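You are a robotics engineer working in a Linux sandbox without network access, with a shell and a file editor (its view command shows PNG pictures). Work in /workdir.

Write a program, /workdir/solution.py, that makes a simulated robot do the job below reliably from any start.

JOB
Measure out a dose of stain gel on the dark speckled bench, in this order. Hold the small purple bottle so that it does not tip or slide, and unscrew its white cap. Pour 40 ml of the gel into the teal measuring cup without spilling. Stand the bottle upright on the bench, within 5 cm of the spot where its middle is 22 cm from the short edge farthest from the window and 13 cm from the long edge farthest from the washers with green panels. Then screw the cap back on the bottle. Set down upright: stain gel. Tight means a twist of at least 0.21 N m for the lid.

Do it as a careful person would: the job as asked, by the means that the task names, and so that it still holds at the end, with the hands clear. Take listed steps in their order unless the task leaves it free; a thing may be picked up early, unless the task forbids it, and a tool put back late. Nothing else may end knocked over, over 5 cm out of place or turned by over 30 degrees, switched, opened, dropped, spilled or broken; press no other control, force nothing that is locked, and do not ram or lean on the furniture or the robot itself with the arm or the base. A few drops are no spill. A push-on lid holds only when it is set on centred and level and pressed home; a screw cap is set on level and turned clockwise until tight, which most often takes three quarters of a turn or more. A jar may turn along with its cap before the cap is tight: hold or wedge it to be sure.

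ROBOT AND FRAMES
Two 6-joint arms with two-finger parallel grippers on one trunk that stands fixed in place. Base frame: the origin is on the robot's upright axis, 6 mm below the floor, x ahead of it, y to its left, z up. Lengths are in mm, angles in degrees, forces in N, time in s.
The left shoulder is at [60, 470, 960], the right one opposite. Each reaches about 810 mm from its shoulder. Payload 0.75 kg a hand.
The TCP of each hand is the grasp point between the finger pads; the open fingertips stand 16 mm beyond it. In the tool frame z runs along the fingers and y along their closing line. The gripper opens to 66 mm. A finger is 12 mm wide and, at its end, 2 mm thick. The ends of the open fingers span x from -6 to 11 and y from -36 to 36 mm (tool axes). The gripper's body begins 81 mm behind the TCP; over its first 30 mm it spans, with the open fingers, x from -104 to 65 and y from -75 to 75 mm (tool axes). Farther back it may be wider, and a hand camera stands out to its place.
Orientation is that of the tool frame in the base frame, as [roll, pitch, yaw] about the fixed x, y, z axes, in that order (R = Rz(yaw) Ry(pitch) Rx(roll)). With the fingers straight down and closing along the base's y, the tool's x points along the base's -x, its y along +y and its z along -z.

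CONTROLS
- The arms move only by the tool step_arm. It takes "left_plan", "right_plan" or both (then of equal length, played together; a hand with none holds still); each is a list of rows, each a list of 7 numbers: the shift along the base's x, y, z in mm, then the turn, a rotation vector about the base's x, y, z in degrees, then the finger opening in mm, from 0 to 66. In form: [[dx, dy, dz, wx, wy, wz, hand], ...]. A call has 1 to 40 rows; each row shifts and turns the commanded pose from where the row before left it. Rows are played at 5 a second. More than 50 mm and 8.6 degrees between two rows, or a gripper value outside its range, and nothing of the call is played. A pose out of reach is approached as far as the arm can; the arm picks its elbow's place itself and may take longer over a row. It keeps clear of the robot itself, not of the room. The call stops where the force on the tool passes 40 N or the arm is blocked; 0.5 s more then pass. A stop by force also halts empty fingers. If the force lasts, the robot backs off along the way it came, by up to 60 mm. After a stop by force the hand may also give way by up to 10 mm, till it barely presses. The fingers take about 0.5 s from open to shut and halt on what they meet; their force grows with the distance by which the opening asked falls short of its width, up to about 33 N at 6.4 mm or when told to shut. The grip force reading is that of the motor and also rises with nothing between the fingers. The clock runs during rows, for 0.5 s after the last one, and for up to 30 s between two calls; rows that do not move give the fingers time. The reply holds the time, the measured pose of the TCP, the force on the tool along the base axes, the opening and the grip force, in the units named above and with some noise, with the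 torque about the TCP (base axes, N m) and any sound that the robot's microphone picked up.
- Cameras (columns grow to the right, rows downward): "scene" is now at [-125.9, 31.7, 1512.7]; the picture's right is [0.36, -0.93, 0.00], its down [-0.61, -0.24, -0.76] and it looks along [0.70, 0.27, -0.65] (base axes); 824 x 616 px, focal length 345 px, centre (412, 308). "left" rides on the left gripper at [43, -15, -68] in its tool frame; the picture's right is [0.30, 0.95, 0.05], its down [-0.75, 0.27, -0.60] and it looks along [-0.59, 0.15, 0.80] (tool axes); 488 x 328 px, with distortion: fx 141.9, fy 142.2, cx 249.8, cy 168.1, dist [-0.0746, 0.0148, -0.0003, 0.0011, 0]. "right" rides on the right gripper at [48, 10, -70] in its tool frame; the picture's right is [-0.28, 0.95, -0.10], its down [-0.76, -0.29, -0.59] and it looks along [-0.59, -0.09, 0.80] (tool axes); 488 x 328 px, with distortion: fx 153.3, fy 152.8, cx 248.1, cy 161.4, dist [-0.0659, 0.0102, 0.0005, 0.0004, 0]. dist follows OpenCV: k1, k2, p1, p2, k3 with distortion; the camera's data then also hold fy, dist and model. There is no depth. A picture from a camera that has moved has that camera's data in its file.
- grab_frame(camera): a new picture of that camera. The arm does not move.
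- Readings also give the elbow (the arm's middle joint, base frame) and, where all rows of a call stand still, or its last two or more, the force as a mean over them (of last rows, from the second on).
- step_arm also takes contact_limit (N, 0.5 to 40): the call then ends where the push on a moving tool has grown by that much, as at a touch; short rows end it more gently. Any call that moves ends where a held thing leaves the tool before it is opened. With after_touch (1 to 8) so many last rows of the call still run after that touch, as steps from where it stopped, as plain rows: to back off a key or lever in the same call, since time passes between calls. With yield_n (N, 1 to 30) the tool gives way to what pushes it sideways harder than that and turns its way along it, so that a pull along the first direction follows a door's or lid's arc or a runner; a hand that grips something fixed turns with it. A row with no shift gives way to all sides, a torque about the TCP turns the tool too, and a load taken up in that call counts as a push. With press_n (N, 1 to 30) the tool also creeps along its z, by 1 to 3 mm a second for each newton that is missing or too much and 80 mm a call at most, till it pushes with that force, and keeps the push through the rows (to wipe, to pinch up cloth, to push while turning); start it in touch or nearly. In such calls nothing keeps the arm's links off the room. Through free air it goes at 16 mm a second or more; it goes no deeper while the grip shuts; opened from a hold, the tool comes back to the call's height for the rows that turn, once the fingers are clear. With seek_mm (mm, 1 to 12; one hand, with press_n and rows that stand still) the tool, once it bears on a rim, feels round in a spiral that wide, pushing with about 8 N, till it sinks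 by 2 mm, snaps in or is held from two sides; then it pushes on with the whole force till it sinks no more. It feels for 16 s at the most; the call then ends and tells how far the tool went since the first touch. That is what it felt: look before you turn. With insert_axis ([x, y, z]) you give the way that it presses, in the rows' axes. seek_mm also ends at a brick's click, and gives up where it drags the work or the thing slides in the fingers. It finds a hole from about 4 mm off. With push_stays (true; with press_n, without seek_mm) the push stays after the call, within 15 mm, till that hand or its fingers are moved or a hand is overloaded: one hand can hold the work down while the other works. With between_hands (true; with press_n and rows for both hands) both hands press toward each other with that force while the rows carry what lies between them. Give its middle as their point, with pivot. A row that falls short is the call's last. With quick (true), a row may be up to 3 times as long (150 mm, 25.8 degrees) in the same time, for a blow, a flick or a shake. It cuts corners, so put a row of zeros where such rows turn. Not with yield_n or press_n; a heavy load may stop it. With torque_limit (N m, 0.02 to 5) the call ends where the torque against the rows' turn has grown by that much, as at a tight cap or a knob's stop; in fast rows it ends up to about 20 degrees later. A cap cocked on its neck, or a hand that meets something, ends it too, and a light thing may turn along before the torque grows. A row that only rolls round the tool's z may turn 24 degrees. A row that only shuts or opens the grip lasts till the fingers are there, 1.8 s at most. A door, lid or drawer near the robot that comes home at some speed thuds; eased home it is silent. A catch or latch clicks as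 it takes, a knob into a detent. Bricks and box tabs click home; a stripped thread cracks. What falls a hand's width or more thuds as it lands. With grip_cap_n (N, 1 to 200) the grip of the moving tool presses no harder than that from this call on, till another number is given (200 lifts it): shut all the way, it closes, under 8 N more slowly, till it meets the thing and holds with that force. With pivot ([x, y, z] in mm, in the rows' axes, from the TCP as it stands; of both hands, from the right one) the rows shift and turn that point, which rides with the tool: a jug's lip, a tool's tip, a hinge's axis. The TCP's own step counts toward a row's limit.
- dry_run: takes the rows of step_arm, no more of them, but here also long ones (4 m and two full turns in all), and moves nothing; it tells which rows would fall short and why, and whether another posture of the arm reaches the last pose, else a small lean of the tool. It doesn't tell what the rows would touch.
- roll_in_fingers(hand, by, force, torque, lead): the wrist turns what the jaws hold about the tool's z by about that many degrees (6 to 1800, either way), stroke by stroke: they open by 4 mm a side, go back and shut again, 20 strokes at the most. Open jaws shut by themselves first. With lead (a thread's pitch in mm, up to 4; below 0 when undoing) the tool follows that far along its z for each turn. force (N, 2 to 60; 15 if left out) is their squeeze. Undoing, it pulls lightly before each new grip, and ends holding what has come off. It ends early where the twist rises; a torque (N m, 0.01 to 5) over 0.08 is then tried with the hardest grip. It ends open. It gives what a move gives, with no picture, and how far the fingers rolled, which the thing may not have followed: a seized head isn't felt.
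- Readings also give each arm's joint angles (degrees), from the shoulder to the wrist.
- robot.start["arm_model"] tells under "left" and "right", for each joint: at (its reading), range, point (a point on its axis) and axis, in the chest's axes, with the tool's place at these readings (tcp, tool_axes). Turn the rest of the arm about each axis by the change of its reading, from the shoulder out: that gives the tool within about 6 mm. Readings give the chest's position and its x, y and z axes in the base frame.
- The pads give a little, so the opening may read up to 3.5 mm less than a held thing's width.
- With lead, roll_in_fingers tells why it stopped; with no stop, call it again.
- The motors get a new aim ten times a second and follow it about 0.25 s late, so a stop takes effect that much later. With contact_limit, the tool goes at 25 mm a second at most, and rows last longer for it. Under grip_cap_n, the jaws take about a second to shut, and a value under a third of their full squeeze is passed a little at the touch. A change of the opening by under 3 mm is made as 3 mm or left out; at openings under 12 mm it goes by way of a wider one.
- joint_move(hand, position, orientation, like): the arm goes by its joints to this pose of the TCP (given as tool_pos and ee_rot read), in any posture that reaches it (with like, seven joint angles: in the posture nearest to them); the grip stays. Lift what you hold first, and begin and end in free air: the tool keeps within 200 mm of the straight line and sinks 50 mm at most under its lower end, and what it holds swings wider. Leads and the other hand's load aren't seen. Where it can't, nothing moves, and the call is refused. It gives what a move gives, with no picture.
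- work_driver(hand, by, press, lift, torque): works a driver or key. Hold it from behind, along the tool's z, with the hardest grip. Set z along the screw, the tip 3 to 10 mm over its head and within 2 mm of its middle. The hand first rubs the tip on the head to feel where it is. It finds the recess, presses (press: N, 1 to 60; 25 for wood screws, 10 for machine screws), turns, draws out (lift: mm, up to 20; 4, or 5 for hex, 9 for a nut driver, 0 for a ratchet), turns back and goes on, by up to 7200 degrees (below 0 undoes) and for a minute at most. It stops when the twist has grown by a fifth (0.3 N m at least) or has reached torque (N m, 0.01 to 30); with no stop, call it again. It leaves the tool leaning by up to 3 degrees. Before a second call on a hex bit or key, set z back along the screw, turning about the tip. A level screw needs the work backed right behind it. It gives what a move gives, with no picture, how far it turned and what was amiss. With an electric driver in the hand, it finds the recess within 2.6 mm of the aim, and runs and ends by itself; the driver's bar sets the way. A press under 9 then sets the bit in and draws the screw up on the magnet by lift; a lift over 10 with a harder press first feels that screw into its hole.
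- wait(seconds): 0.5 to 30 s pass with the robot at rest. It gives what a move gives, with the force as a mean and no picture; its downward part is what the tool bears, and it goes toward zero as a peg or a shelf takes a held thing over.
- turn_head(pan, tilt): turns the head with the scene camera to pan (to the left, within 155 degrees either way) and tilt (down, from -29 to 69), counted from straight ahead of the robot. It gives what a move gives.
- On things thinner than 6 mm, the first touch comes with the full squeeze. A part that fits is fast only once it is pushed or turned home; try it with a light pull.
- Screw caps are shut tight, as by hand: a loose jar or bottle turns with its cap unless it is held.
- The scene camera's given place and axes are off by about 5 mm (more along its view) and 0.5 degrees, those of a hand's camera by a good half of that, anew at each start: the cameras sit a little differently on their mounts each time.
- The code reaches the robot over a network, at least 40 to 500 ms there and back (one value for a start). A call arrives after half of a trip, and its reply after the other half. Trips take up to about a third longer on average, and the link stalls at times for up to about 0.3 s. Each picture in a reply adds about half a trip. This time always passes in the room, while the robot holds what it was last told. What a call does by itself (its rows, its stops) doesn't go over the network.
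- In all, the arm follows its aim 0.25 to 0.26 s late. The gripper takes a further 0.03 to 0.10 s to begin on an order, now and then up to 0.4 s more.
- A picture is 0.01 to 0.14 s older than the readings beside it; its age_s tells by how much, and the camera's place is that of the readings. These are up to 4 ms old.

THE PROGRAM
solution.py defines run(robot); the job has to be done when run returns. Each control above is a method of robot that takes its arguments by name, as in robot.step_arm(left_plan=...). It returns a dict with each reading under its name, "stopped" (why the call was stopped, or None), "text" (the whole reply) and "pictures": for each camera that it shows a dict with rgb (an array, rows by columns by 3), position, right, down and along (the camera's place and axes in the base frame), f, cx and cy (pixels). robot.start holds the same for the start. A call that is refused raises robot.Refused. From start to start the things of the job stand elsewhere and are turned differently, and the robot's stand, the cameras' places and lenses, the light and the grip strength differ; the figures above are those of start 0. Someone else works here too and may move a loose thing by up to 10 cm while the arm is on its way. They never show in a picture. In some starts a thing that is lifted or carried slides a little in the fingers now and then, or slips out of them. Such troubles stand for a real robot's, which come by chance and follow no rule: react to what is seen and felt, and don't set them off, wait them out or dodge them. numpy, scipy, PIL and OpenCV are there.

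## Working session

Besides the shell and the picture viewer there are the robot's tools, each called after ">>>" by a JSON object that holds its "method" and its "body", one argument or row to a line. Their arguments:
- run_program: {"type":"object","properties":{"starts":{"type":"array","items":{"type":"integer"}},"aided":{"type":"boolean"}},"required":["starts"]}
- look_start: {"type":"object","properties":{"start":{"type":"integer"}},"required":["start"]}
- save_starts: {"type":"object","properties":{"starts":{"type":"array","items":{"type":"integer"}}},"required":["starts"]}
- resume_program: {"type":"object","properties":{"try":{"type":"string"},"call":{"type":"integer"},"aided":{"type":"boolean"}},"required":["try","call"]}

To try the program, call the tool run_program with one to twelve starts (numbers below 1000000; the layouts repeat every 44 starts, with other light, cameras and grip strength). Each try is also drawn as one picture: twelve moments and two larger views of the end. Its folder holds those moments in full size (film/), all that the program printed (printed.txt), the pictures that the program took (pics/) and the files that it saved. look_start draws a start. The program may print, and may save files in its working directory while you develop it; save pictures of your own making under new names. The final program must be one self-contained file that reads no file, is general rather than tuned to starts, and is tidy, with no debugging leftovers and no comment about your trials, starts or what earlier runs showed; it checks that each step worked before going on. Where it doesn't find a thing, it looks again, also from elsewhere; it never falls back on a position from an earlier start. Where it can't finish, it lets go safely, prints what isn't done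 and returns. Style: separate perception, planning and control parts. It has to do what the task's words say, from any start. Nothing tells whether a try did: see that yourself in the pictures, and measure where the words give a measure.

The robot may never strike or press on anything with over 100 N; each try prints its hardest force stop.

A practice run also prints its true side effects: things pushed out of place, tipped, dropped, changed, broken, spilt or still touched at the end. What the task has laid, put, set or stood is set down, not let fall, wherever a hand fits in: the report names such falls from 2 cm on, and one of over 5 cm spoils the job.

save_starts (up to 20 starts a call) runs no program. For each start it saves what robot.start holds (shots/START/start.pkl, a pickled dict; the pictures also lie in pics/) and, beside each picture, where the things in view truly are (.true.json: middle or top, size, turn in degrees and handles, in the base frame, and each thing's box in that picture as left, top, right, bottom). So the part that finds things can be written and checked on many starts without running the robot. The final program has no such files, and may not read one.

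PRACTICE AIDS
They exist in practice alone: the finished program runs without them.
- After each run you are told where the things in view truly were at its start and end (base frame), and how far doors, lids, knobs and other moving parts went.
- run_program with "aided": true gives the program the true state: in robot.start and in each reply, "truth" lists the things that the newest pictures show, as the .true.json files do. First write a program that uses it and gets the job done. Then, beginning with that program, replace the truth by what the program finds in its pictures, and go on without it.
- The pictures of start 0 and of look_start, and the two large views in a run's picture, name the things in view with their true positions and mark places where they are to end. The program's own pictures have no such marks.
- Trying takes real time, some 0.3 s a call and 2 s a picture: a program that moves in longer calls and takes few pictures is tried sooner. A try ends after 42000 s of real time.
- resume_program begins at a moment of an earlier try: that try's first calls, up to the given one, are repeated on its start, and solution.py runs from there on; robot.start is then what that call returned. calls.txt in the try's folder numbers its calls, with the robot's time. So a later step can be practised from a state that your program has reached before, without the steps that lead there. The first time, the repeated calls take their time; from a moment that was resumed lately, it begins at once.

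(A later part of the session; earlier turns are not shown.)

View /tmp/a.png

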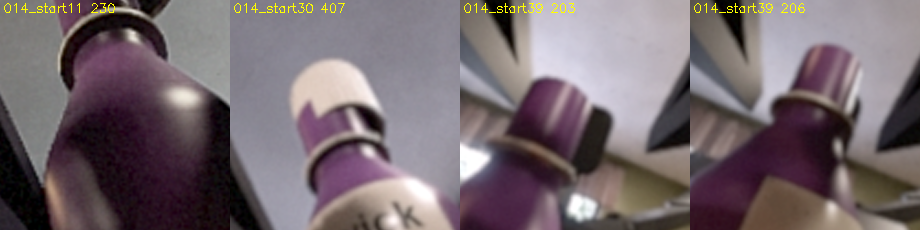

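```bash
cd /workdir && wc -l src/* && cat src/5_job.py
```

```text
  116 src/0_geometry.py
  415 src/1_perception.py
   97 src/2_survey.py
  251 src/3_planning.py
  191 src/4_control.py
  619 src/5_job.py
 1689 total


# =============================================================================
# The job
# =============================================================================

DOSE = 40.0
LEAST_SCORE = {"bottle": 0.33, "cup": 0.5, "close": 0.25}  # shares of an outline that are believed
BODY_WIDTH, CAP_WIDTH = (33.0, 48.0), (16.0, 30.0)
FULL_GRIP, TIGHTENING_GRIP, TIGHT_TWIST = 200.0, 22.0, 0.24
TOO_AWKWARD = 3.5


def between(value, limits):
    return limits[0] < value < limits[1]


class Scene:
    """Where the bench and the things on it are."""

    def __init__(self, rig):
        self.rig, self.survey = rig, rig.survey
        self.pan = rig.reading["head pan, tilt"][0]
        self.shapes = {"bottle": SHUT_BOTTLE, "cup": CUP}
        self.overviews, self.calibrated = [], set()
        self.corner = self.clutter = None

    @property
    def bottle(self):
        return self.survey.place("bottle")

    @property
    def cup(self):
        return self.survey.place("cup")

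    @property
    def goal(self):
        return self.corner + self.survey.room @ GOAL

    @property
    def posts(self):
        return np.vstack([posts_at(self.cup, 33.0, CUP_RIM), posts_at(self.clutter, 11.0, 48.0)])

    @property
    def places(self):
        return free_places(self.corner, self.survey.room, self.posts)

    def scan(self):
        """Pictures from the head, ever farther to either side of the work."""
        for aside in (0, -20, 20, -55, 55, -100, 100):
            yield self.rig.gaze(self.pan + aside)

    def find_window(self):
        for view in self.scan():
            heading = window_heading(view)
            if heading is not None:
                self.survey["heading"] = heading
                self.survey.note_lines(view, 0.5)
                return self.survey.solve()
        raise Trouble("the window isn't to be seen")

    def spot(self, view, name):
        """A thing in a picture from the head, or None, and whether it has left its known place."""
        seen = find_upright(view, self.shapes[name], np.array([500.0, 0.0, self.survey.height]), 900)
        if seen is None or seen.score < LEAST_SCORE[name]:
            return None, False
        known = self.survey.place(name)
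        return seen, known is not None and norm(np.cross(unit(seen.foot - view.origin), seen.foot - known)) > 12

    def find(self, *names):
        missing = list(names)
        for view in self.scan():
            for name in list(missing):
                seen, moved = self.spot(view, name)
                if seen is not None:
                    self.survey.note_thing(view, name, seen, moved)
                    missing.remove(name)
            if not missing:
                return self.survey.solve()
        raise Trouble(f"the {missing[0]} isn't to be seen standing on the bench")

    def has_changed(self, *names):
        """Whether one of these things, which an arm may hide, shows clearly in a new place."""
        view, changed = self.rig.look("scene"), False
        for name in names:
            seen, moved = self.spot(view, name)
            if moved and seen.score > LEAST_SCORE[name] + 0.08:
                self.survey.note_thing(view, name, seen, moved)
                self.survey.solve()
                changed = True
        return changed

    def map_bench(self):
        views = [self.survey.correct(view) for view in self.overviews]
        self.corner = find_bench_corner(views, self.survey.room, self.cup)
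        if self.corner is None:
            self.corner = find_bench_corner(list(self.scan()), self.survey.room, self.cup)
        if self.corner is None:
            raise Trouble("the bench's corner isn't to be seen")
        if self.clutter is None:
            self.clutter = find_clutter(views[0], self.corner, self.survey.room, self.cup)
        self.clutter[:, 2] = self.survey.height

    def explore(self):
        self.find_window()
        self.find("bottle", "cup")
        self.pan = bearing(self.bottle + self.cup)
        self.overviews = [self.rig.gaze(self.pan + aside, tilt) for aside, tilt in ((0, 45), (-25, 52), (12, 56))]
        self.map_bench()

    def calibrate(self, arm):
        """Learn how an arm's readings are off, from what its camera shows in several poses."""
        count = 0
        for _ in range(3):
            views = [arm.look()]
            for joints in survey_poses(arm.hand, self.bottle, self.posts):
                arm.swing(joints)
                views.append(arm.look())
            arm.park()
            for doubt in (5.0, 1.0):
                for view in views:
                    self.survey.note_lines(view, doubt)
                self.survey.solve()
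            self.find("bottle", "cup")
            for view, (name, shape) in itertools.product(views[1:], self.shapes.items()):
                seen = find_upright(self.survey.correct(view), shape, self.survey.place(name), 42, 20)
                if seen is not None and seen.score > LEAST_SCORE[name] + 0.08:
                    self.survey.note_thing(view, name, seen)
                    count += name == "bottle"
            self.survey.solve()
            if count >= 4:
                break
        self.calibrated.add(arm.hand)
        self.map_bench()


class Job:
    """One hand, the holder, has the bottle and pours; the other, the turner, works the cap."""

    def __init__(self, robot):
        self.rig = Rig(robot)
        self.scene = Scene(self.rig)
        self.holder, self.turner = self.rig.arms.values()
        self.hold = None
        self.poured, self.tilt = 0.0, DRY_TILT

    @property
    def shape(self):
        return self.scene.shapes["bottle"]

    # ---- the bottle ----

    def choose_hands(self):
        def cost(hand):
            pour = plan_pour(hand, USUAL_LOAD, self.scene.cup, self.scene.posts)
            hold = plan_at_goal(plan_hold, hand, self.scene.goal, self.scene.posts)
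            return 2 * pour.cost + min(hold.cost, TOO_AWKWARD)

        hand = min(HANDS, key=cost)
        self.holder, self.turner = self.rig.arms[hand], self.rig.arms[OTHER[hand]]

    def come_over(self, arm, pose):
        arm.swing(hover(arm.hand, *pose, max(self.scene.survey.height + 175, pose[0][2] + 35)))

    @staticmethod
    def come_down(arm, pose):
        arm.go(pose[0] + 35 * UP, pose[1], within=15)
        arm.go(*pose, within=6)

    def withdraw(self, arm):
        if arm.parked:
            return
        tcp, axes = arm.pose
        tcp = tcp - 55 * unit(flat(axes[:, 2])) + 10 * UP
        arm.go(tcp, axes, within=15, stride=10)
        arm.go(tcp + 45 * UP, axes, within=25)
        arm.swing(hover(arm.hand, tcp, axes, self.scene.survey.height + 215))
        arm.park()

    def see_bottle(self, arm, foot):
        """The standing bottle near a point, as a hand's camera shows it, or None."""
        seen = find_upright(arm.look(), self.shape, foot, 24, 6)
        return seen if seen is not None and seen.score > LEAST_SCORE["close"] else None

    def close_on_bottle(self, arm, foot, heading):
        """Close in on the bottle by sight and shut the fingers; tells whether they hold it."""
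        for _ in range(5):
            seen = self.see_bottle(arm, foot)
            if seen is None:
                return False
            foot = seen.foot
            tcp, axes = body_grip(foot, heading)
            miss = (tcp - arm.pose[0]) @ about_z(heading)
            if norm(miss / [3.0, 2.5, 4.0]) < 1:
                break
            if abs(miss[1]) > 5 and miss[0] > 30:
                arm.go(*body_grip(foot, heading, miss[0]), within=4)
            arm.go(tcp, axes, stride=10)
        arm.grip(0.0, grip_cap_n=FULL_GRIP)
        if not between(arm.width, BODY_WIDTH):
            arm.grip(OPEN)
            return False
        arm.load = arm.as_load(track(arm.look(), self.shape, foot, UP, BODY_GRIP))
        return True

    def grasp_bottle(self, arm, plan):
        ready = body_grip(plan.foot, plan.heading, 60, 8)
        arm.opening = OPEN
        self.come_over(arm, ready)
        if self.scene.has_changed("bottle", "cup"):
            return False
        self.come_down(arm, ready)
        return not self.scene.has_changed("cup") and self.close_on_bottle(arm, plan.foot, plan.heading)

    def hold_bottle(self):
        """Have the holder take the bottle where it stands, unless it has it."""
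        arm, scene = self.holder, self.scene
        if arm.load or (not arm.parked and self.close_on_bottle(arm, self.hold.foot, self.hold.heading)):
            return
        for _ in range(4):
            self.withdraw(arm)
            scene.find("bottle", "cup")
            self.hold = plan_hold(arm.hand, scene.bottle, scene.posts)
            if self.hold.cost > TOO_AWKWARD:
                self.hold = plan_grasp(arm.hand, scene.bottle, scene.posts)
            if self.grasp_bottle(arm, self.hold):
                return
        raise Trouble("the bottle couldn't be taken again")

    def check_load(self, arm):
        """Make sure that the bottle is still held, and note if it has slid."""
        foot, axis = arm.carried
        if not between(arm.width, (CAP_WIDTH[0], BODY_WIDTH[1])):
            arm.load = None
            arm.grip(OPEN)
            self.withdraw(arm)
            raise Slipped("the bottle slipped out of the fingers")
        seen = track(arm.look(), self.shape, foot, axis, BODY_GRIP)
        if seen.score > LEAST_SCORE["close"] and (norm(seen.foot - foot) > 2.5 or angle_between(seen.axis, axis) > 2.5):
            arm.load = arm.as_load(seen)

    def lift_bottle(self, arm):
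        for height, within, stride in ((30, 15, 8), (CARRY_LIFT, 12, 14)):
            rise = self.scene.survey.height + height - arm.carried[0][2]
            if rise > within:
                arm.go(arm.pose[0] + rise * UP, arm.pose[1], within, stride)
                self.check_load(arm)

    def carry_bottle(self, arm, plan, height):
        """Bring the bottle, upright, to a height above a planned place."""
        self.lift_bottle(arm)
        above = flat(plan.foot) + (self.scene.survey.height + CARRY_LIFT) * UP
        arm.swing(inverse(arm.hand, *upright_pose(arm.load, above, plan.heading)), step=4)
        self.check_load(arm)
        arm.go(*upright_pose(arm.load, plan.foot + height * UP, plan.heading), within=6, stride=14)
        self.check_load(arm)

    def stand_bottle(self, arm, plan):
        """Lower the bottle until the bench bears it, and open the fingers; gives its place."""
        self.carry_bottle(arm, plan, 30)
        arm.go(*upright_pose(arm.load, plan.foot + 12 * UP, plan.heading), within=5, stride=8)
        heights = [arm.carried[0][2] - plan.foot[2]]
        for _ in range(10):
            arm.shift(-4 * UP, stride=2.1)
            heights.append(arm.carried[0][2] - plan.foot[2])
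            if len(heights) > 2 and heights[-1] < 6 and heights[-3] - heights[-1] < 3:
                break
        arm.relax()
        arm.grip(OPEN)
        foot, arm.load = arm.carried[0], None
        seen = self.see_bottle(arm, foot)
        if seen is None:
            self.withdraw(arm)
            raise Slipped("the bottle doesn't stand where it was set down")
        return seen.foot

    def take_bottle(self):
        """Get hold of the bottle, after moving it if both hands can't work on it where it stands."""
        scene = self.scene
        for _ in range(12):
            self.choose_hands()
            holder = self.holder
            here = plan_hold(holder.hand, scene.bottle, scene.posts)
            better = cheapest(plan_hold(holder.hand, place, scene.posts) for place in scene.places)
            grasps = {arm: plan_grasp(arm.hand, scene.bottle, scene.posts) for arm in (holder, self.turner)}
            carrier = min(grasps, key=lambda arm: grasps[arm].cost)
            aloft = min(here.cost, better.cost) > 1.5 and carrier is holder
            stays = aloft or here.cost < better.cost + 0.5
            self.hold = grasps[holder] if aloft else here
            unready = [arm for arm in (grasps if stays else [carrier]) if arm.hand not in scene.calibrated]
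            if unready:
                scene.calibrate(unready[-1])
                continue
            if stays and self.grasp_bottle(holder, self.hold):
                return
            if not stays and self.grasp_bottle(carrier, grasps[carrier]):
                self.stand_bottle(carrier, plan_grasp(carrier.hand, better.foot, scene.posts))
            self.withdraw(holder if stays else carrier)
            scene.find("bottle", "cup")
        raise Trouble("the bottle couldn't be taken")

    def present_bottle(self):
        """Lift the held bottle between the arms if the turner can't get at it; tells whether it did."""
        if isinstance(self.hold, Hold):
            return False
        self.hold = plan_hold_aloft(self.holder.hand, self.scene.survey.height + 45, self.scene.posts)
        self.carry_bottle(self.holder, self.hold, 0)
        return True

    # ---- the cap ----

    def find_cap(self):
        """Bring the turner's open fingers round the cap by sight, from where the holder hides least."""
        foot, axis = self.holder.carried
        for _ in range(4):
            seen = track(self.turner.look(), SHUT_BOTTLE, foot, axis, CAP_GRIP)
            wider = find_upright(self.turner.view, SHUT_BOTTLE, foot, 24, 9)
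            if wider is not None and wider.score > seen.score + 0.03:
                seen = wider
            if seen.score < LEAST_SCORE["close"]:
                raise Trouble("the cap isn't to be seen on the bottle")
            foot, axis, centre = seen.foot, seen.axis, seen.foot + CAP_GRIP * seen.axis
            if norm(centre - self.turner.pose[0]) < 6:
                break
            self.turner.go(centre, side_grip(self.hold.outer, 0.0), within=3, stride=10)
        return centre

    def sweep(self, centre, heading):
        """Swing the turner round a point to a heading; gives the angle that it has turned."""
        self.turner.take_stock()
        tcp, start = self.turner.pose[0], heading + wrap(self.turner.heading - heading)
        shares = np.linspace(0, 1, int(abs(heading - start) / 5) + 2)[1:]
        self.turner.follow([(tcp + s * (centre - tcp), side_grip(start + s * (heading - start), 0.0)) for s in shares])
        return abs(wrap(self.turner.heading - start))

    def stroke(self, centre, start, end, grip):
        """Take the cap at one heading and turn it to another; gives the angle."""
        turner = self.turner
        self.sweep(centre, start)
        if norm(turner.pose[0] - centre) > 2:
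            turner.go(centre, side_grip(start, 0.0))
        turner.grip(0.0, grip_cap_n=grip)
        if not between(turner.width, CAP_WIDTH) or not between(self.holder.width, BODY_WIDTH):
            raise Trouble("the fingers missed the cap or lost the bottle")
        return self.sweep(flat(centre) + (turner.pose[0][2] + THREAD_LEAD * (end - start) / 360) * UP, end)

    def release_cap(self):
        self.turner.relax()
        self.turner.grip(AJAR)
        self.turner.load = None

    def cap_lifts(self):
        """Pull lightly on the cap, and tell whether it leaves the bottle behind."""
        def gap():
            return self.turner.pose[0][2] - self.holder.pose[0][2]

        before = gap()
        self.turner.take_stock()
        for _ in range(3):
            self.turner.shift(6 * UP, stride=3.1)
            if gap() - before > 7:
                return True
        self.turner.shift(-18 * UP)
        return False

    def check_cap(self):
        """Make sure that the turner has the cap, and see how it sits in the fingers."""
        turner = self.turner
        if turner.load is None or not between(turner.width, CAP_WIDTH):
            turner.load = None
            raise Trouble("the cap isn't in the fingers")
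        seen = track(turner.look(), CAP, *turner.carried, 11.0)
        if seen.score > LEAST_SCORE["close"]:
            turner.load = turner.as_load(seen)

    def unscrew(self):
        turner, hold = self.turner, self.hold
        ready = cap_grip(self.holder.carried[0], hold.outer, 55)
        turner.opening = AJAR
        self.come_over(turner, ready)
        self.come_down(turner, ready)
        centre, turned = self.find_cap(), 0.0
        while True:
            turned += self.stroke(centre, hold.low, hold.high, FULL_GRIP)
            if turned > 380 and self.cap_lifts():
                break
            self.release_cap()
            if turned > 1200:
                raise Trouble("the cap doesn't come off")
        tcp, axes = turner.pose
        turner.shift(35 * UP)
        turner.go(tcp + 45 * UP - 60 * axes[:, 2], axes, within=15)
        turner.load = Load((CAP_SEAT + THREAD_LEAD - CAP_GRIP) * UP @ axes, UP @ axes)
        self.check_cap()
        self.scene.shapes["bottle"] = OPEN_BOTTLE
        turner.park()

    def cap_offset(self):
        """The way from the bottle's mouth to the rim of the held cap, as both hands see it."""
        information, total = np.zeros((3, 3)), np.zeros(3)
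        for arm, slack in ((self.holder, 4.0), (self.turner, 1.5)):
            view = arm.look()
            neck = fit_outline(view, OPEN_BOTTLE, *self.holder.carried, slack=4, lean=1, pivot=LIP)
            cap = fit_outline(view, CAP, *self.turner.carried, slack=slack, lean=0.6, pivot=0)
            sight = unit(cap.foot - view.origin)
            weight = np.linalg.inv(4 * (neck.spread + cap.spread) + 4 * np.outer(sight, sight))
            information, total = information + weight, total + weight @ (cap.foot - neck.foot - LIP * neck.axis)
        return np.linalg.solve(information, total)

    def seat_cap(self):
        """Centre the cap over the neck by sight, and lower it onto the thread."""
        turner, heading = self.turner, min(self.hold.outer + SHORT_STROKE, self.hold.high)
        foot, axis = self.holder.carried
        ready = cap_grip(foot, heading, 50, 45)
        self.come_over(turner, ready)
        self.come_down(turner, ready)
        for _ in range(4):
            self.check_cap()
            tcp, axes = upright_pose(turner.load, foot + (LIP + 22) * axis, heading)
            turner.go(tcp, axes, within=4, stride=8)
            offset = self.cap_offset()
            for gap in (11, 6, 6, 6, 6, 6):
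                if norm(flat(offset)) < 1.3 and offset[2] < 9:
                    break
                turner.take_stock()
                turner.line(turner.pose[0] - offset + min(gap, max(offset[2], 3.0)) * UP, axes, stride=4)
                offset = self.cap_offset()
            seat = turner.pose[0][2] - offset[2] - (LIP - CAP_SEAT)
            for _ in range(6):
                turner.shift(-5 * UP, stride=2)
            if turner.pose[0][2] < seat + 9:
                self.scene.shapes["bottle"] = SHUT_BOTTLE
                return
            turner.shift(45 * UP)
        raise Trouble("the cap doesn't go onto the neck")

    def tighten(self):
        """Turn the cap until it resists twice running; the light grip slips before the thread can strip."""
        turner, hold = self.turner, self.hold
        turner.relax()
        turned = self.sweep(turner.pose[0] - 3 * UP, hold.low)
        self.release_cap()
        self.sweep(turner.pose[0], hold.outer)
        centre, twists, firm = self.find_cap(), [], 0
        while firm < 2:
            if turned > 900:
                raise Trouble("the cap doesn't feel tight")
            start = min(hold.low + 30, hold.high) if firm else hold.high
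            turned += self.stroke(centre, start, hold.low, TIGHTENING_GRIP if turned < 600 else FULL_GRIP)
            twists.append(turner.twist)
            firm = firm + 1 if twists[-1] - np.median(twists[:3]) > TIGHT_TWIST and turned > 240 else 0
            self.release_cap()

    # ---- the dose ----

    def see_cup(self, cup, tilt, depth):
        """Carry the bottle beside the cup's expected place; gives the cup as seen from there, or None."""
        arm, posts = self.holder, self.scene.posts
        pour = plan_pour(arm.hand, arm.load, cup, posts)
        if pour.cost > TOO_AWKWARD:
            raise Trouble("the cup is out of reach")
        peek = plan_peek(arm.hand, arm.view, arm.load, cup, posts, inverse(arm.hand, pour.tcp, pour.axes), tilt, depth)
        arm.swing(inverse(arm.hand, peek.tcp, peek.axes), step=3)
        self.check_load(arm)
        return find_upright(arm.view, CUP, cup, 24, 9)

    def reach_cup(self):
        """The cup's place, as the holder sees it."""
        arm, scene = self.holder, self.scene
        for _ in range(3):
            seen = self.see_cup(scene.cup, LOOK_TILT, CUP_RIM)
            if seen is not None:
                return seen.foot
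            aside = body_grip(scene.cup, bearing(scene.cup - SHOULDER[arm.hand]), 180)
            arm.swing(hover(arm.hand, *aside, scene.survey.height + 200), step=4)
            scene.find("cup")
        raise Trouble("the cup isn't to be seen from the hand")

    def tip_to(self, tilt):
        """Roll the bottle to a tilt, slowly from where the gel may flow, and back again."""
        arm, flowing = self.holder, max(self.tilt, PEEK_TILT + 4) - 2

        def roll_through(tilts):
            start, axes = arm.aim, arm.pose[1]
            arm.play([start + roll_to_tilt(arm.hand, axes, arm.load, t) * np.eye(6)[5] for t in tilts])

        def tilt_now():
            return angle_between(arm.carried[1], UP)

        roll_through([*np.arange(tilt_now(), flowing, 3.5)[1:], *np.arange(flowing, tilt, 1.0), *[tilt] * 9])
        self.tilt = max(self.tilt, tilt_now())
        roll_through([*np.arange(tilt_now() - 2, PEEK_TILT, -4.0), PEEK_TILT])

    def pour_portion(self, cup):
        """Pour a portion that can't overshoot the dose, unless the cup has been moved."""
        arm, missing = self.holder, DOSE - self.poured
        pour = plan_pour(arm.hand, arm.load, cup, self.scene.posts)
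        axes = tilted(arm.hand, pour.axes, arm.load, min(self.tilt, PEEK_TILT))
        arm.swing(inverse(arm.hand, pour.tcp + 45 * UP, axes), step=3)
        self.check_load(arm)
        if self.scene.has_changed("cup"):
            return
        arm.go(pour_pose(arm.hand, axes, arm.load, cup)[0], axes, within=7, stride=14)
        self.tip_to(next_tilt(self.tilt, missing - max(0.2 * (missing - 6), 0.0)))
        arm.take_stock()
        arm.shift(50 * UP, stride=14)

    def read_dose(self, cup):
        """Look into the cup and note how much it holds; gives its place."""
        for _ in range(3):
            seen = self.see_cup(cup, min(self.tilt, PEEK_TILT), 0)
            level = seen and gel_level(self.holder.view, seen)
            if seen is not None and cup_volume(level) > self.poured - 6:
                self.poured = cup_volume(level)
                return seen.foot
            cup = self.reach_cup()
        raise Trouble("the level in the cup isn't to be seen")

    # ---- the steps ----

    def open_bottle(self):
        if self.scene.corner is None:
            for arm in self.rig.arms.values():
                arm.unfold()
            self.scene.explore()
        else:
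            self.scene.find("bottle", "cup")
        self.take_bottle()
        aloft = self.present_bottle()
        self.unscrew()
        if not aloft:
            self.hold = self.hold._replace(foot=self.holder.carried[0])
            self.holder.relax()
            self.holder.grip(OPEN)  # lets the bottle settle upright before it is lifted
            self.holder.load = None

    def pour(self):
        if self.shape is not OPEN_BOTTLE:
            raise Trouble("the bottle isn't open")
        self.hold_bottle()
        self.scene.has_changed("cup")
        self.lift_bottle(self.holder)
        cup = self.reach_cup()
        while self.poured < DOSE - 1.5:
            if self.tilt > LAST_TILT - 3:
                raise Trouble(f"the bottle held only {self.poured:.0f} ml")
            self.pour_portion(cup)
            cup = self.read_dose(cup)
        if self.poured > DOSE + 4:
            raise Trouble(f"the cup holds {self.poured:.0f} ml")

    def stand_at_goal(self):
        if self.hold is None:
            raise Trouble("the bottle wasn't found")
        self.withdraw(self.turner)
        self.hold_bottle()
        where = self.holder.hand, self.scene.goal, self.scene.posts
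        self.hold = plan_at_goal(plan_hold, *where)
        if self.hold.cost > TOO_AWKWARD or self.shape is SHUT_BOTTLE:
            self.hold = plan_at_goal(plan_grasp, *where)
        self.hold = self.hold._replace(foot=self.stand_bottle(self.holder, self.hold))

    def close_bottle(self):
        if self.shape is not OPEN_BOTTLE:
            raise Trouble("the cap wasn't taken off")
        self.check_cap()
        self.hold_bottle()
        self.present_bottle()
        self.seat_cap()
        self.tighten()
        if norm(self.holder.carried[0] - self.scene.goal) > 42:
            self.stand_at_goal()

    def let_go(self):
        """Set down whatever is still held, and take the hands away."""
        holder, turner, scene = self.holder, self.turner, self.scene
        if self.shape is SHUT_BOTTLE:
            self.release_cap()
        self.withdraw(turner)
        if holder.load and holder.carried[0][2] > scene.survey.height + 10:
            self.stand_bottle(holder, cheapest(plan_grasp(holder.hand, place, scene.posts) for place in scene.places))
        holder.relax()
        holder.grip(OPEN)
        self.withdraw(holder)
        if turner.load:
            self.lay_cap_down()

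    def lay_cap_down(self):
        turner, scene = self.turner, self.scene
        posts = np.vstack([scene.posts, posts_at(self.hold.foot, 25.0, LIP)])
        _, tcp, axes = plan_lay_down(turner.hand, free_places(scene.corner, scene.survey.room, posts), posts)
        turner.swing(inverse(turner.hand, tcp + 150 * UP, axes))
        turner.go(tcp, axes, within=4, stride=10)
        self.release_cap()
        turner.go(tcp + 150 * UP, axes, within=25)
        turner.park()

    def check_result(self):
        if self.hold is not None:
            self.scene.find("bottle", "cup")
            if norm(self.scene.bottle - self.scene.goal) > 50:
                raise Trouble("the bottle stands too far from its spot")


def run(robot):
    job = Job(robot)
    steps = [("unscrewing the cap", job.open_bottle), ("pouring 40 ml", job.pour),
             ("standing the bottle on its spot", job.stand_at_goal), ("screwing the cap on", job.close_bottle),
             ("taking the hands away", job.let_go), ("leaving bottle and cup in place", job.check_result)]
    for task, step in steps:
        for tries_left in (2, 1, 0):
            try:
                step()
                break
            except (Trouble, robot.Refused) as trouble:
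                if not (isinstance(trouble, Slipped) and tries_left):
                    print(f"Not done: {task} ({trouble}).")
                    break
    print(f"The cup holds about {job.poured:.0f} ml.")
```

```bash
cd /workdir && cat src/4_control.py && cat src/0_geometry.py
```

```text
# =============================================================================
# Control
# =============================================================================

PLAY = np.array([0.12, 1.0, 0.35, 0.3, 0.3, 0.2])  # how far friction keeps each joint behind its aim
MOST_TRIM = np.array([1.0, 1.8, 1.8, 3.0, 3.0, 3.0])  # bounds the push on whatever is in the way
PARKED = np.array([0.0, -25.0, 130.0, 0.0, -20.0, 0.0])


def droop(motors):
    """How far the arm's weight bends its joints."""
    return np.array([0.0, 1.4 / 600, 0.0, 0.0, 0.0, 0.0]) * norm(flat(forward("left", motors)[0] - SHOULDER["left"]))


class Trouble(Exception):
    """A step of the job can't be finished."""


class Slipped(Trouble):
    """The bottle has left the fingers."""


class Rig:
    """The robot with its latest reading, its two arms and its calibration."""

    def __init__(self, robot):
        self.robot, self.survey = robot, Survey()
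        self.reading = robot.wait(seconds=0.5)
        self.arms = {hand: Arm(self, hand) for hand in HANDS}

    def call(self, control, **arguments):
        self.reading = getattr(self.robot, control)(**arguments)

    def look(self, camera):
        picture = self.robot.grab_frame(camera=camera)["pictures"][camera]
        return self.survey.correct(View(camera, picture, self.reading))

    def gaze(self, pan, tilt=38.0):
        self.call("turn_head", pan=float(np.clip(pan, -150, 150)), tilt=tilt)
        return self.look("scene")


class Arm:
    """One arm, moved in calibrated poses and aimed ahead by the play of its joints."""

    def __init__(self, rig, hand):
        self.rig, self.hand = rig, hand
        self.opening, self.load, self.view = OPEN, None, None
        self.count_from(self.motors)

    @property
    def motors(self):
        return read_joints(self.rig.reading, self.hand)

    @property
    def offsets(self):
        return self.rig.survey.offsets(self.hand)

    @property
    def pose(self):
        return forward(self.hand, self.motors + self.offsets)

    @property
    def aimed_pose(self):
        return forward(self.hand, self.aim + self.offsets)

    @property
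    def heading(self):
        return bearing(self.pose[1][:, 2])

    @property
    def parked(self):
        return np.abs(self.motors - PARKED).max() < 15

    @property
    def width(self):
        return self.rig.reading[self.hand + "_grip_width"]

    @property
    def twist(self):
        return self.rig.reading[self.hand + "_moment"][2]

    @property
    def carried(self):
        """Foot and axis of the held thing."""
        tcp, axes = self.pose
        return tcp + axes @ self.load.foot, axes @ self.load.axis

    def as_load(self, sighting):
        """A sighted thing in the tool frame; the fingers keep it square to their closing line."""
        tcp, axes = self.pose
        return Load((sighting.foot - tcp) @ axes, unit(sighting.axis @ axes * [1, 0, 1]))

    def look(self):
        self.view = self.rig.look(self.hand)
        return self.view

    def count_from(self, command):
        self.command, self.aim = command, command + droop(command)
        self.lead, self.trim = np.zeros((2, 6))

    def take_stock(self):
        """Count further moves from where the arm has got to."""
        self.aim = self.motors
        lag = self.command + droop(self.aim) - self.trim - self.aim
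        self.lead = np.clip(lag, -PLAY, PLAY)
        self.trim = np.clip(self.trim + lag - self.lead, -MOST_TRIM, MOST_TRIM)

    def rows_to(self, motors):
        self.aim, self.lead = motors, np.clip(self.lead + 8 * (motors - self.aim), -PLAY, PLAY)
        command = motors + self.lead + self.trim - droop(motors)
        command = np.clip(command, [-170, -90, ELBOW_CRANK + 12, -172, -110, -172], 172)
        (tcp, axes), (next_tcp, next_axes) = forward(self.hand, self.command), forward(self.hand, command)
        shift, spin = next_tcp - tcp, turn_vector(next_axes @ axes.T)
        count = int(max(norm(shift) / 48.0, norm(spin) / 8.4)) + 1
        self.command = command
        return [np.hstack([shift / count, spin / count, self.opening]).tolist()] * count

    def play(self, path, **options):
        """Pass through these motor angles; tells whether the arm got through without a stop."""
        rows = [row for motors in path for row in self.rows_to(motors)]
        for first in range(0, len(rows), 40):
            self.rig.call("step_arm", **{self.hand + "_plan": rows[first:first + 40]}, **options)
            if self.rig.reading["stopped"] or "out of reach" in self.rig.reading["text"]:
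                self.count_from(self.motors)
                return False
        return True

    def follow(self, poses, **options):
        path = [self.aim]
        for tcp, axes in poses:
            path.append(inverse(self.hand, tcp, axes, path[-1] + self.offsets) - self.offsets)
        return self.play(path[1:], **options)

    def line(self, tcp, axes, stride=18.0, swing=5.0):
        """Move straight on from the last aim."""
        start, start_axes = self.aimed_pose
        spin = turn_vector(axes @ start_axes.T)
        count = int(max(norm(tcp - start) / stride, norm(spin) / swing)) + 1
        shares = np.arange(1, count + 1) / count
        return self.follow([(start + s * (tcp - start), turn(s * spin) @ start_axes) for s in shares])

    def shift(self, step, stride=5.0):
        tcp, axes = self.aimed_pose
        return self.line(tcp + step, axes, stride)

    def go(self, tcp, axes, within=2.0, stride=18.0):
        """Move through free air until the readings agree with the pose."""
        for _ in range(5):
            self.take_stock()
            if not self.line(tcp, axes, stride) or norm(self.pose[0] - tcp) < within:
                break

    def swing(self, joints, step=6.0):
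        """Move all joints evenly to these angles."""
        self.take_stock()
        for count in itertools.count(2):
            path = np.linspace(self.aim, joints - self.offsets, count)
            poses = [forward(self.hand, q) for q in path]
            if np.abs(path[1] - path[0]).max() < 2 * step and all(
                    norm(b[0] - a[0]) < 6 * step and norm(turn_vector(b[1] @ a[1].T)) < step
                    for a, b in zip(poses, poses[1:])):
                return self.play(path[1:])

    def jump(self, motors):
        """Change the wrist's posture, which rows can't do."""
        tcp, axes = forward(self.hand, motors)
        side = SIDE[self.hand]
        self.rig.call("joint_move", hand=self.hand, position=tcp.tolist(),
                      orientation=Rotation.from_matrix(axes).as_euler("xyz", degrees=True).tolist(),
                      like=np.insert(motors * [side, 1, 1, side, 1, side], 2, 0.0).tolist())
        self.count_from(motors)

    def unfold(self):
        """Go from the fingers pointing down to the parked pose, in which the wrist is bent up."""
        self.swing(PARKED + [0, 0, -5, 0, 32, 0])
        self.jump(PARKED)

    def park(self):
        self.swing(PARKED)

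    def relax(self):
        """Stop pushing on whatever the hand or its load touches."""
        self.aim, self.lead = self.motors, np.zeros(6)
        self.play([self.aim])

    def grip(self, opening, **options):
        self.opening = opening
        self.play([self.aim] * 2, **options)
import copy
import itertools
from collections import namedtuple

import cv2
import numpy as np
from scipy.ndimage import gaussian_filter1d
from scipy.spatial.transform import Rotation

# =============================================================================
# Geometry and kinematics (mm, degrees, base frame)
# =============================================================================

UP = np.array([0.0, 0.0, 1.0])
HANDS = ("left", "right")
OTHER = {"left": "right", "right": "left"}
SIDE = {"left": -1.0, "right": 1.0}
SHOULDER = {"left": np.array([60.0, 470.0, 959.8]), "right": np.array([60.0, -470.0, 959.8])}
UPPER_ARM, FOREARM, HAND_LENGTH, ELBOW_CRANK = 305.8, 300.0, 199.7, 11.23
BENCH_HEIGHT = 880.0  # only where the search for the true height begins


def norm(v):
    return np.linalg.norm(v, axis=-1)


def unit(v):
    return v / np.maximum(norm(v), 1e-12)[..., None]


def flat(v):
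    return v * [1.0, 1.0, 0.0]


def wrap(angle):
    return (angle + 180.0) % 360.0 - 180.0


def bearing(v):
    return np.degrees(np.arctan2(v[..., 1], v[..., 0]))


def angle_between(a, b):
    return np.degrees(np.arccos(np.clip(unit(a) @ unit(b), -1.0, 1.0)))


def turn(vector):
    """Rotation matrix of a rotation vector."""
    return cv2.Rodrigues(np.radians(np.asarray(vector, float)))[0]


def turn_vector(matrix):
    """Rotation vector of a rotation matrix."""
    return Rotation.from_matrix(matrix).as_rotvec(degrees=True)


def about_y(angle):
    return turn([0.0, angle, 0.0])


def about_z(angle):
    return turn([0.0, 0.0, angle])


def turn_onto(a, b):
    """Smallest rotation that takes direction a to direction b."""
    return turn(unit(np.cross(a, b)) * angle_between(a, b))


def side_grip(heading, pitch, roll=0.0):
    """Tool axes with the fingers along a heading and pitched below the horizontal."""
    return about_z(heading) @ about_y(90.0 + pitch) @ about_z(roll)


def forward(hand, q):
    """TCP and tool axes at six joint angles."""
    axes = about_z(q[0])
    elbow = SHOULDER[hand] + UPPER_ARM * (axes @ about_y(q[1] + ELBOW_CRANK))[:, 2]
    axes = axes @ about_y(q[1] + q[2])
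    wrist = elbow + FOREARM * axes[:, 2]
    axes = axes @ about_z(q[3]) @ about_y(q[4]) @ about_z(q[5])
    return wrist + HAND_LENGTH * axes[:, 2], axes


def wrist_offset(hand, tcp, axes):
    return tcp - HAND_LENGTH * axes[:, 2] - SHOULDER[hand]


def inverse(hand, tcp, axes, near=None):
    """Joint angles for a tool pose: with the wrist bent up, or else closest to `near`."""
    wrist = wrist_offset(hand, tcp, axes)
    span = min(norm(wrist), UPPER_ARM + FOREARM - 0.01)
    slope = angle_between(wrist, UP)
    excess = UPPER_ARM ** 2 - FOREARM ** 2
    upper = slope - np.degrees(np.arccos((span ** 2 + excess) / (2 * UPPER_ARM * span)))
    lower = slope + np.degrees(np.arccos((span ** 2 - excess) / (2 * FOREARM * span)))
    arm = [bearing(wrist), upper - ELBOW_CRANK, lower - upper + ELBOW_CRANK]
    rest = (about_z(arm[0]) @ about_y(lower)).T @ axes
    twist, bend = bearing(rest[:, 2]), angle_between(rest[:, 2], UP)
    roll = np.degrees(np.arctan2(rest[2, 1], -rest[2, 0]))
    bent_up = np.array(arm + [wrap(twist + 180.0), -bend, wrap(roll + 180.0)])
    if near is None:
        return bent_up
    return min(bent_up, np.array(arm + [twist, bend, roll]), key=lambda q: np.abs(q - near).sum())


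def read_pose(reading, hand):
    axes = Rotation.from_euler("xyz", reading[hand + "_ee_rot"], degrees=True).as_matrix()
    return np.array(reading[hand + "_tool_pos"], float), axes


def read_joints(reading, hand):
    """Motor angles, refined by the tool's pose, which is reported more finely."""
    mirror = np.array([SIDE[hand], 1, 1, SIDE[hand], 1, SIDE[hand]])
    coarse = np.delete(reading[hand + "_joint angles"], 2) * mirror
    return inverse(hand, *read_pose(reading, hand), coarse)
```

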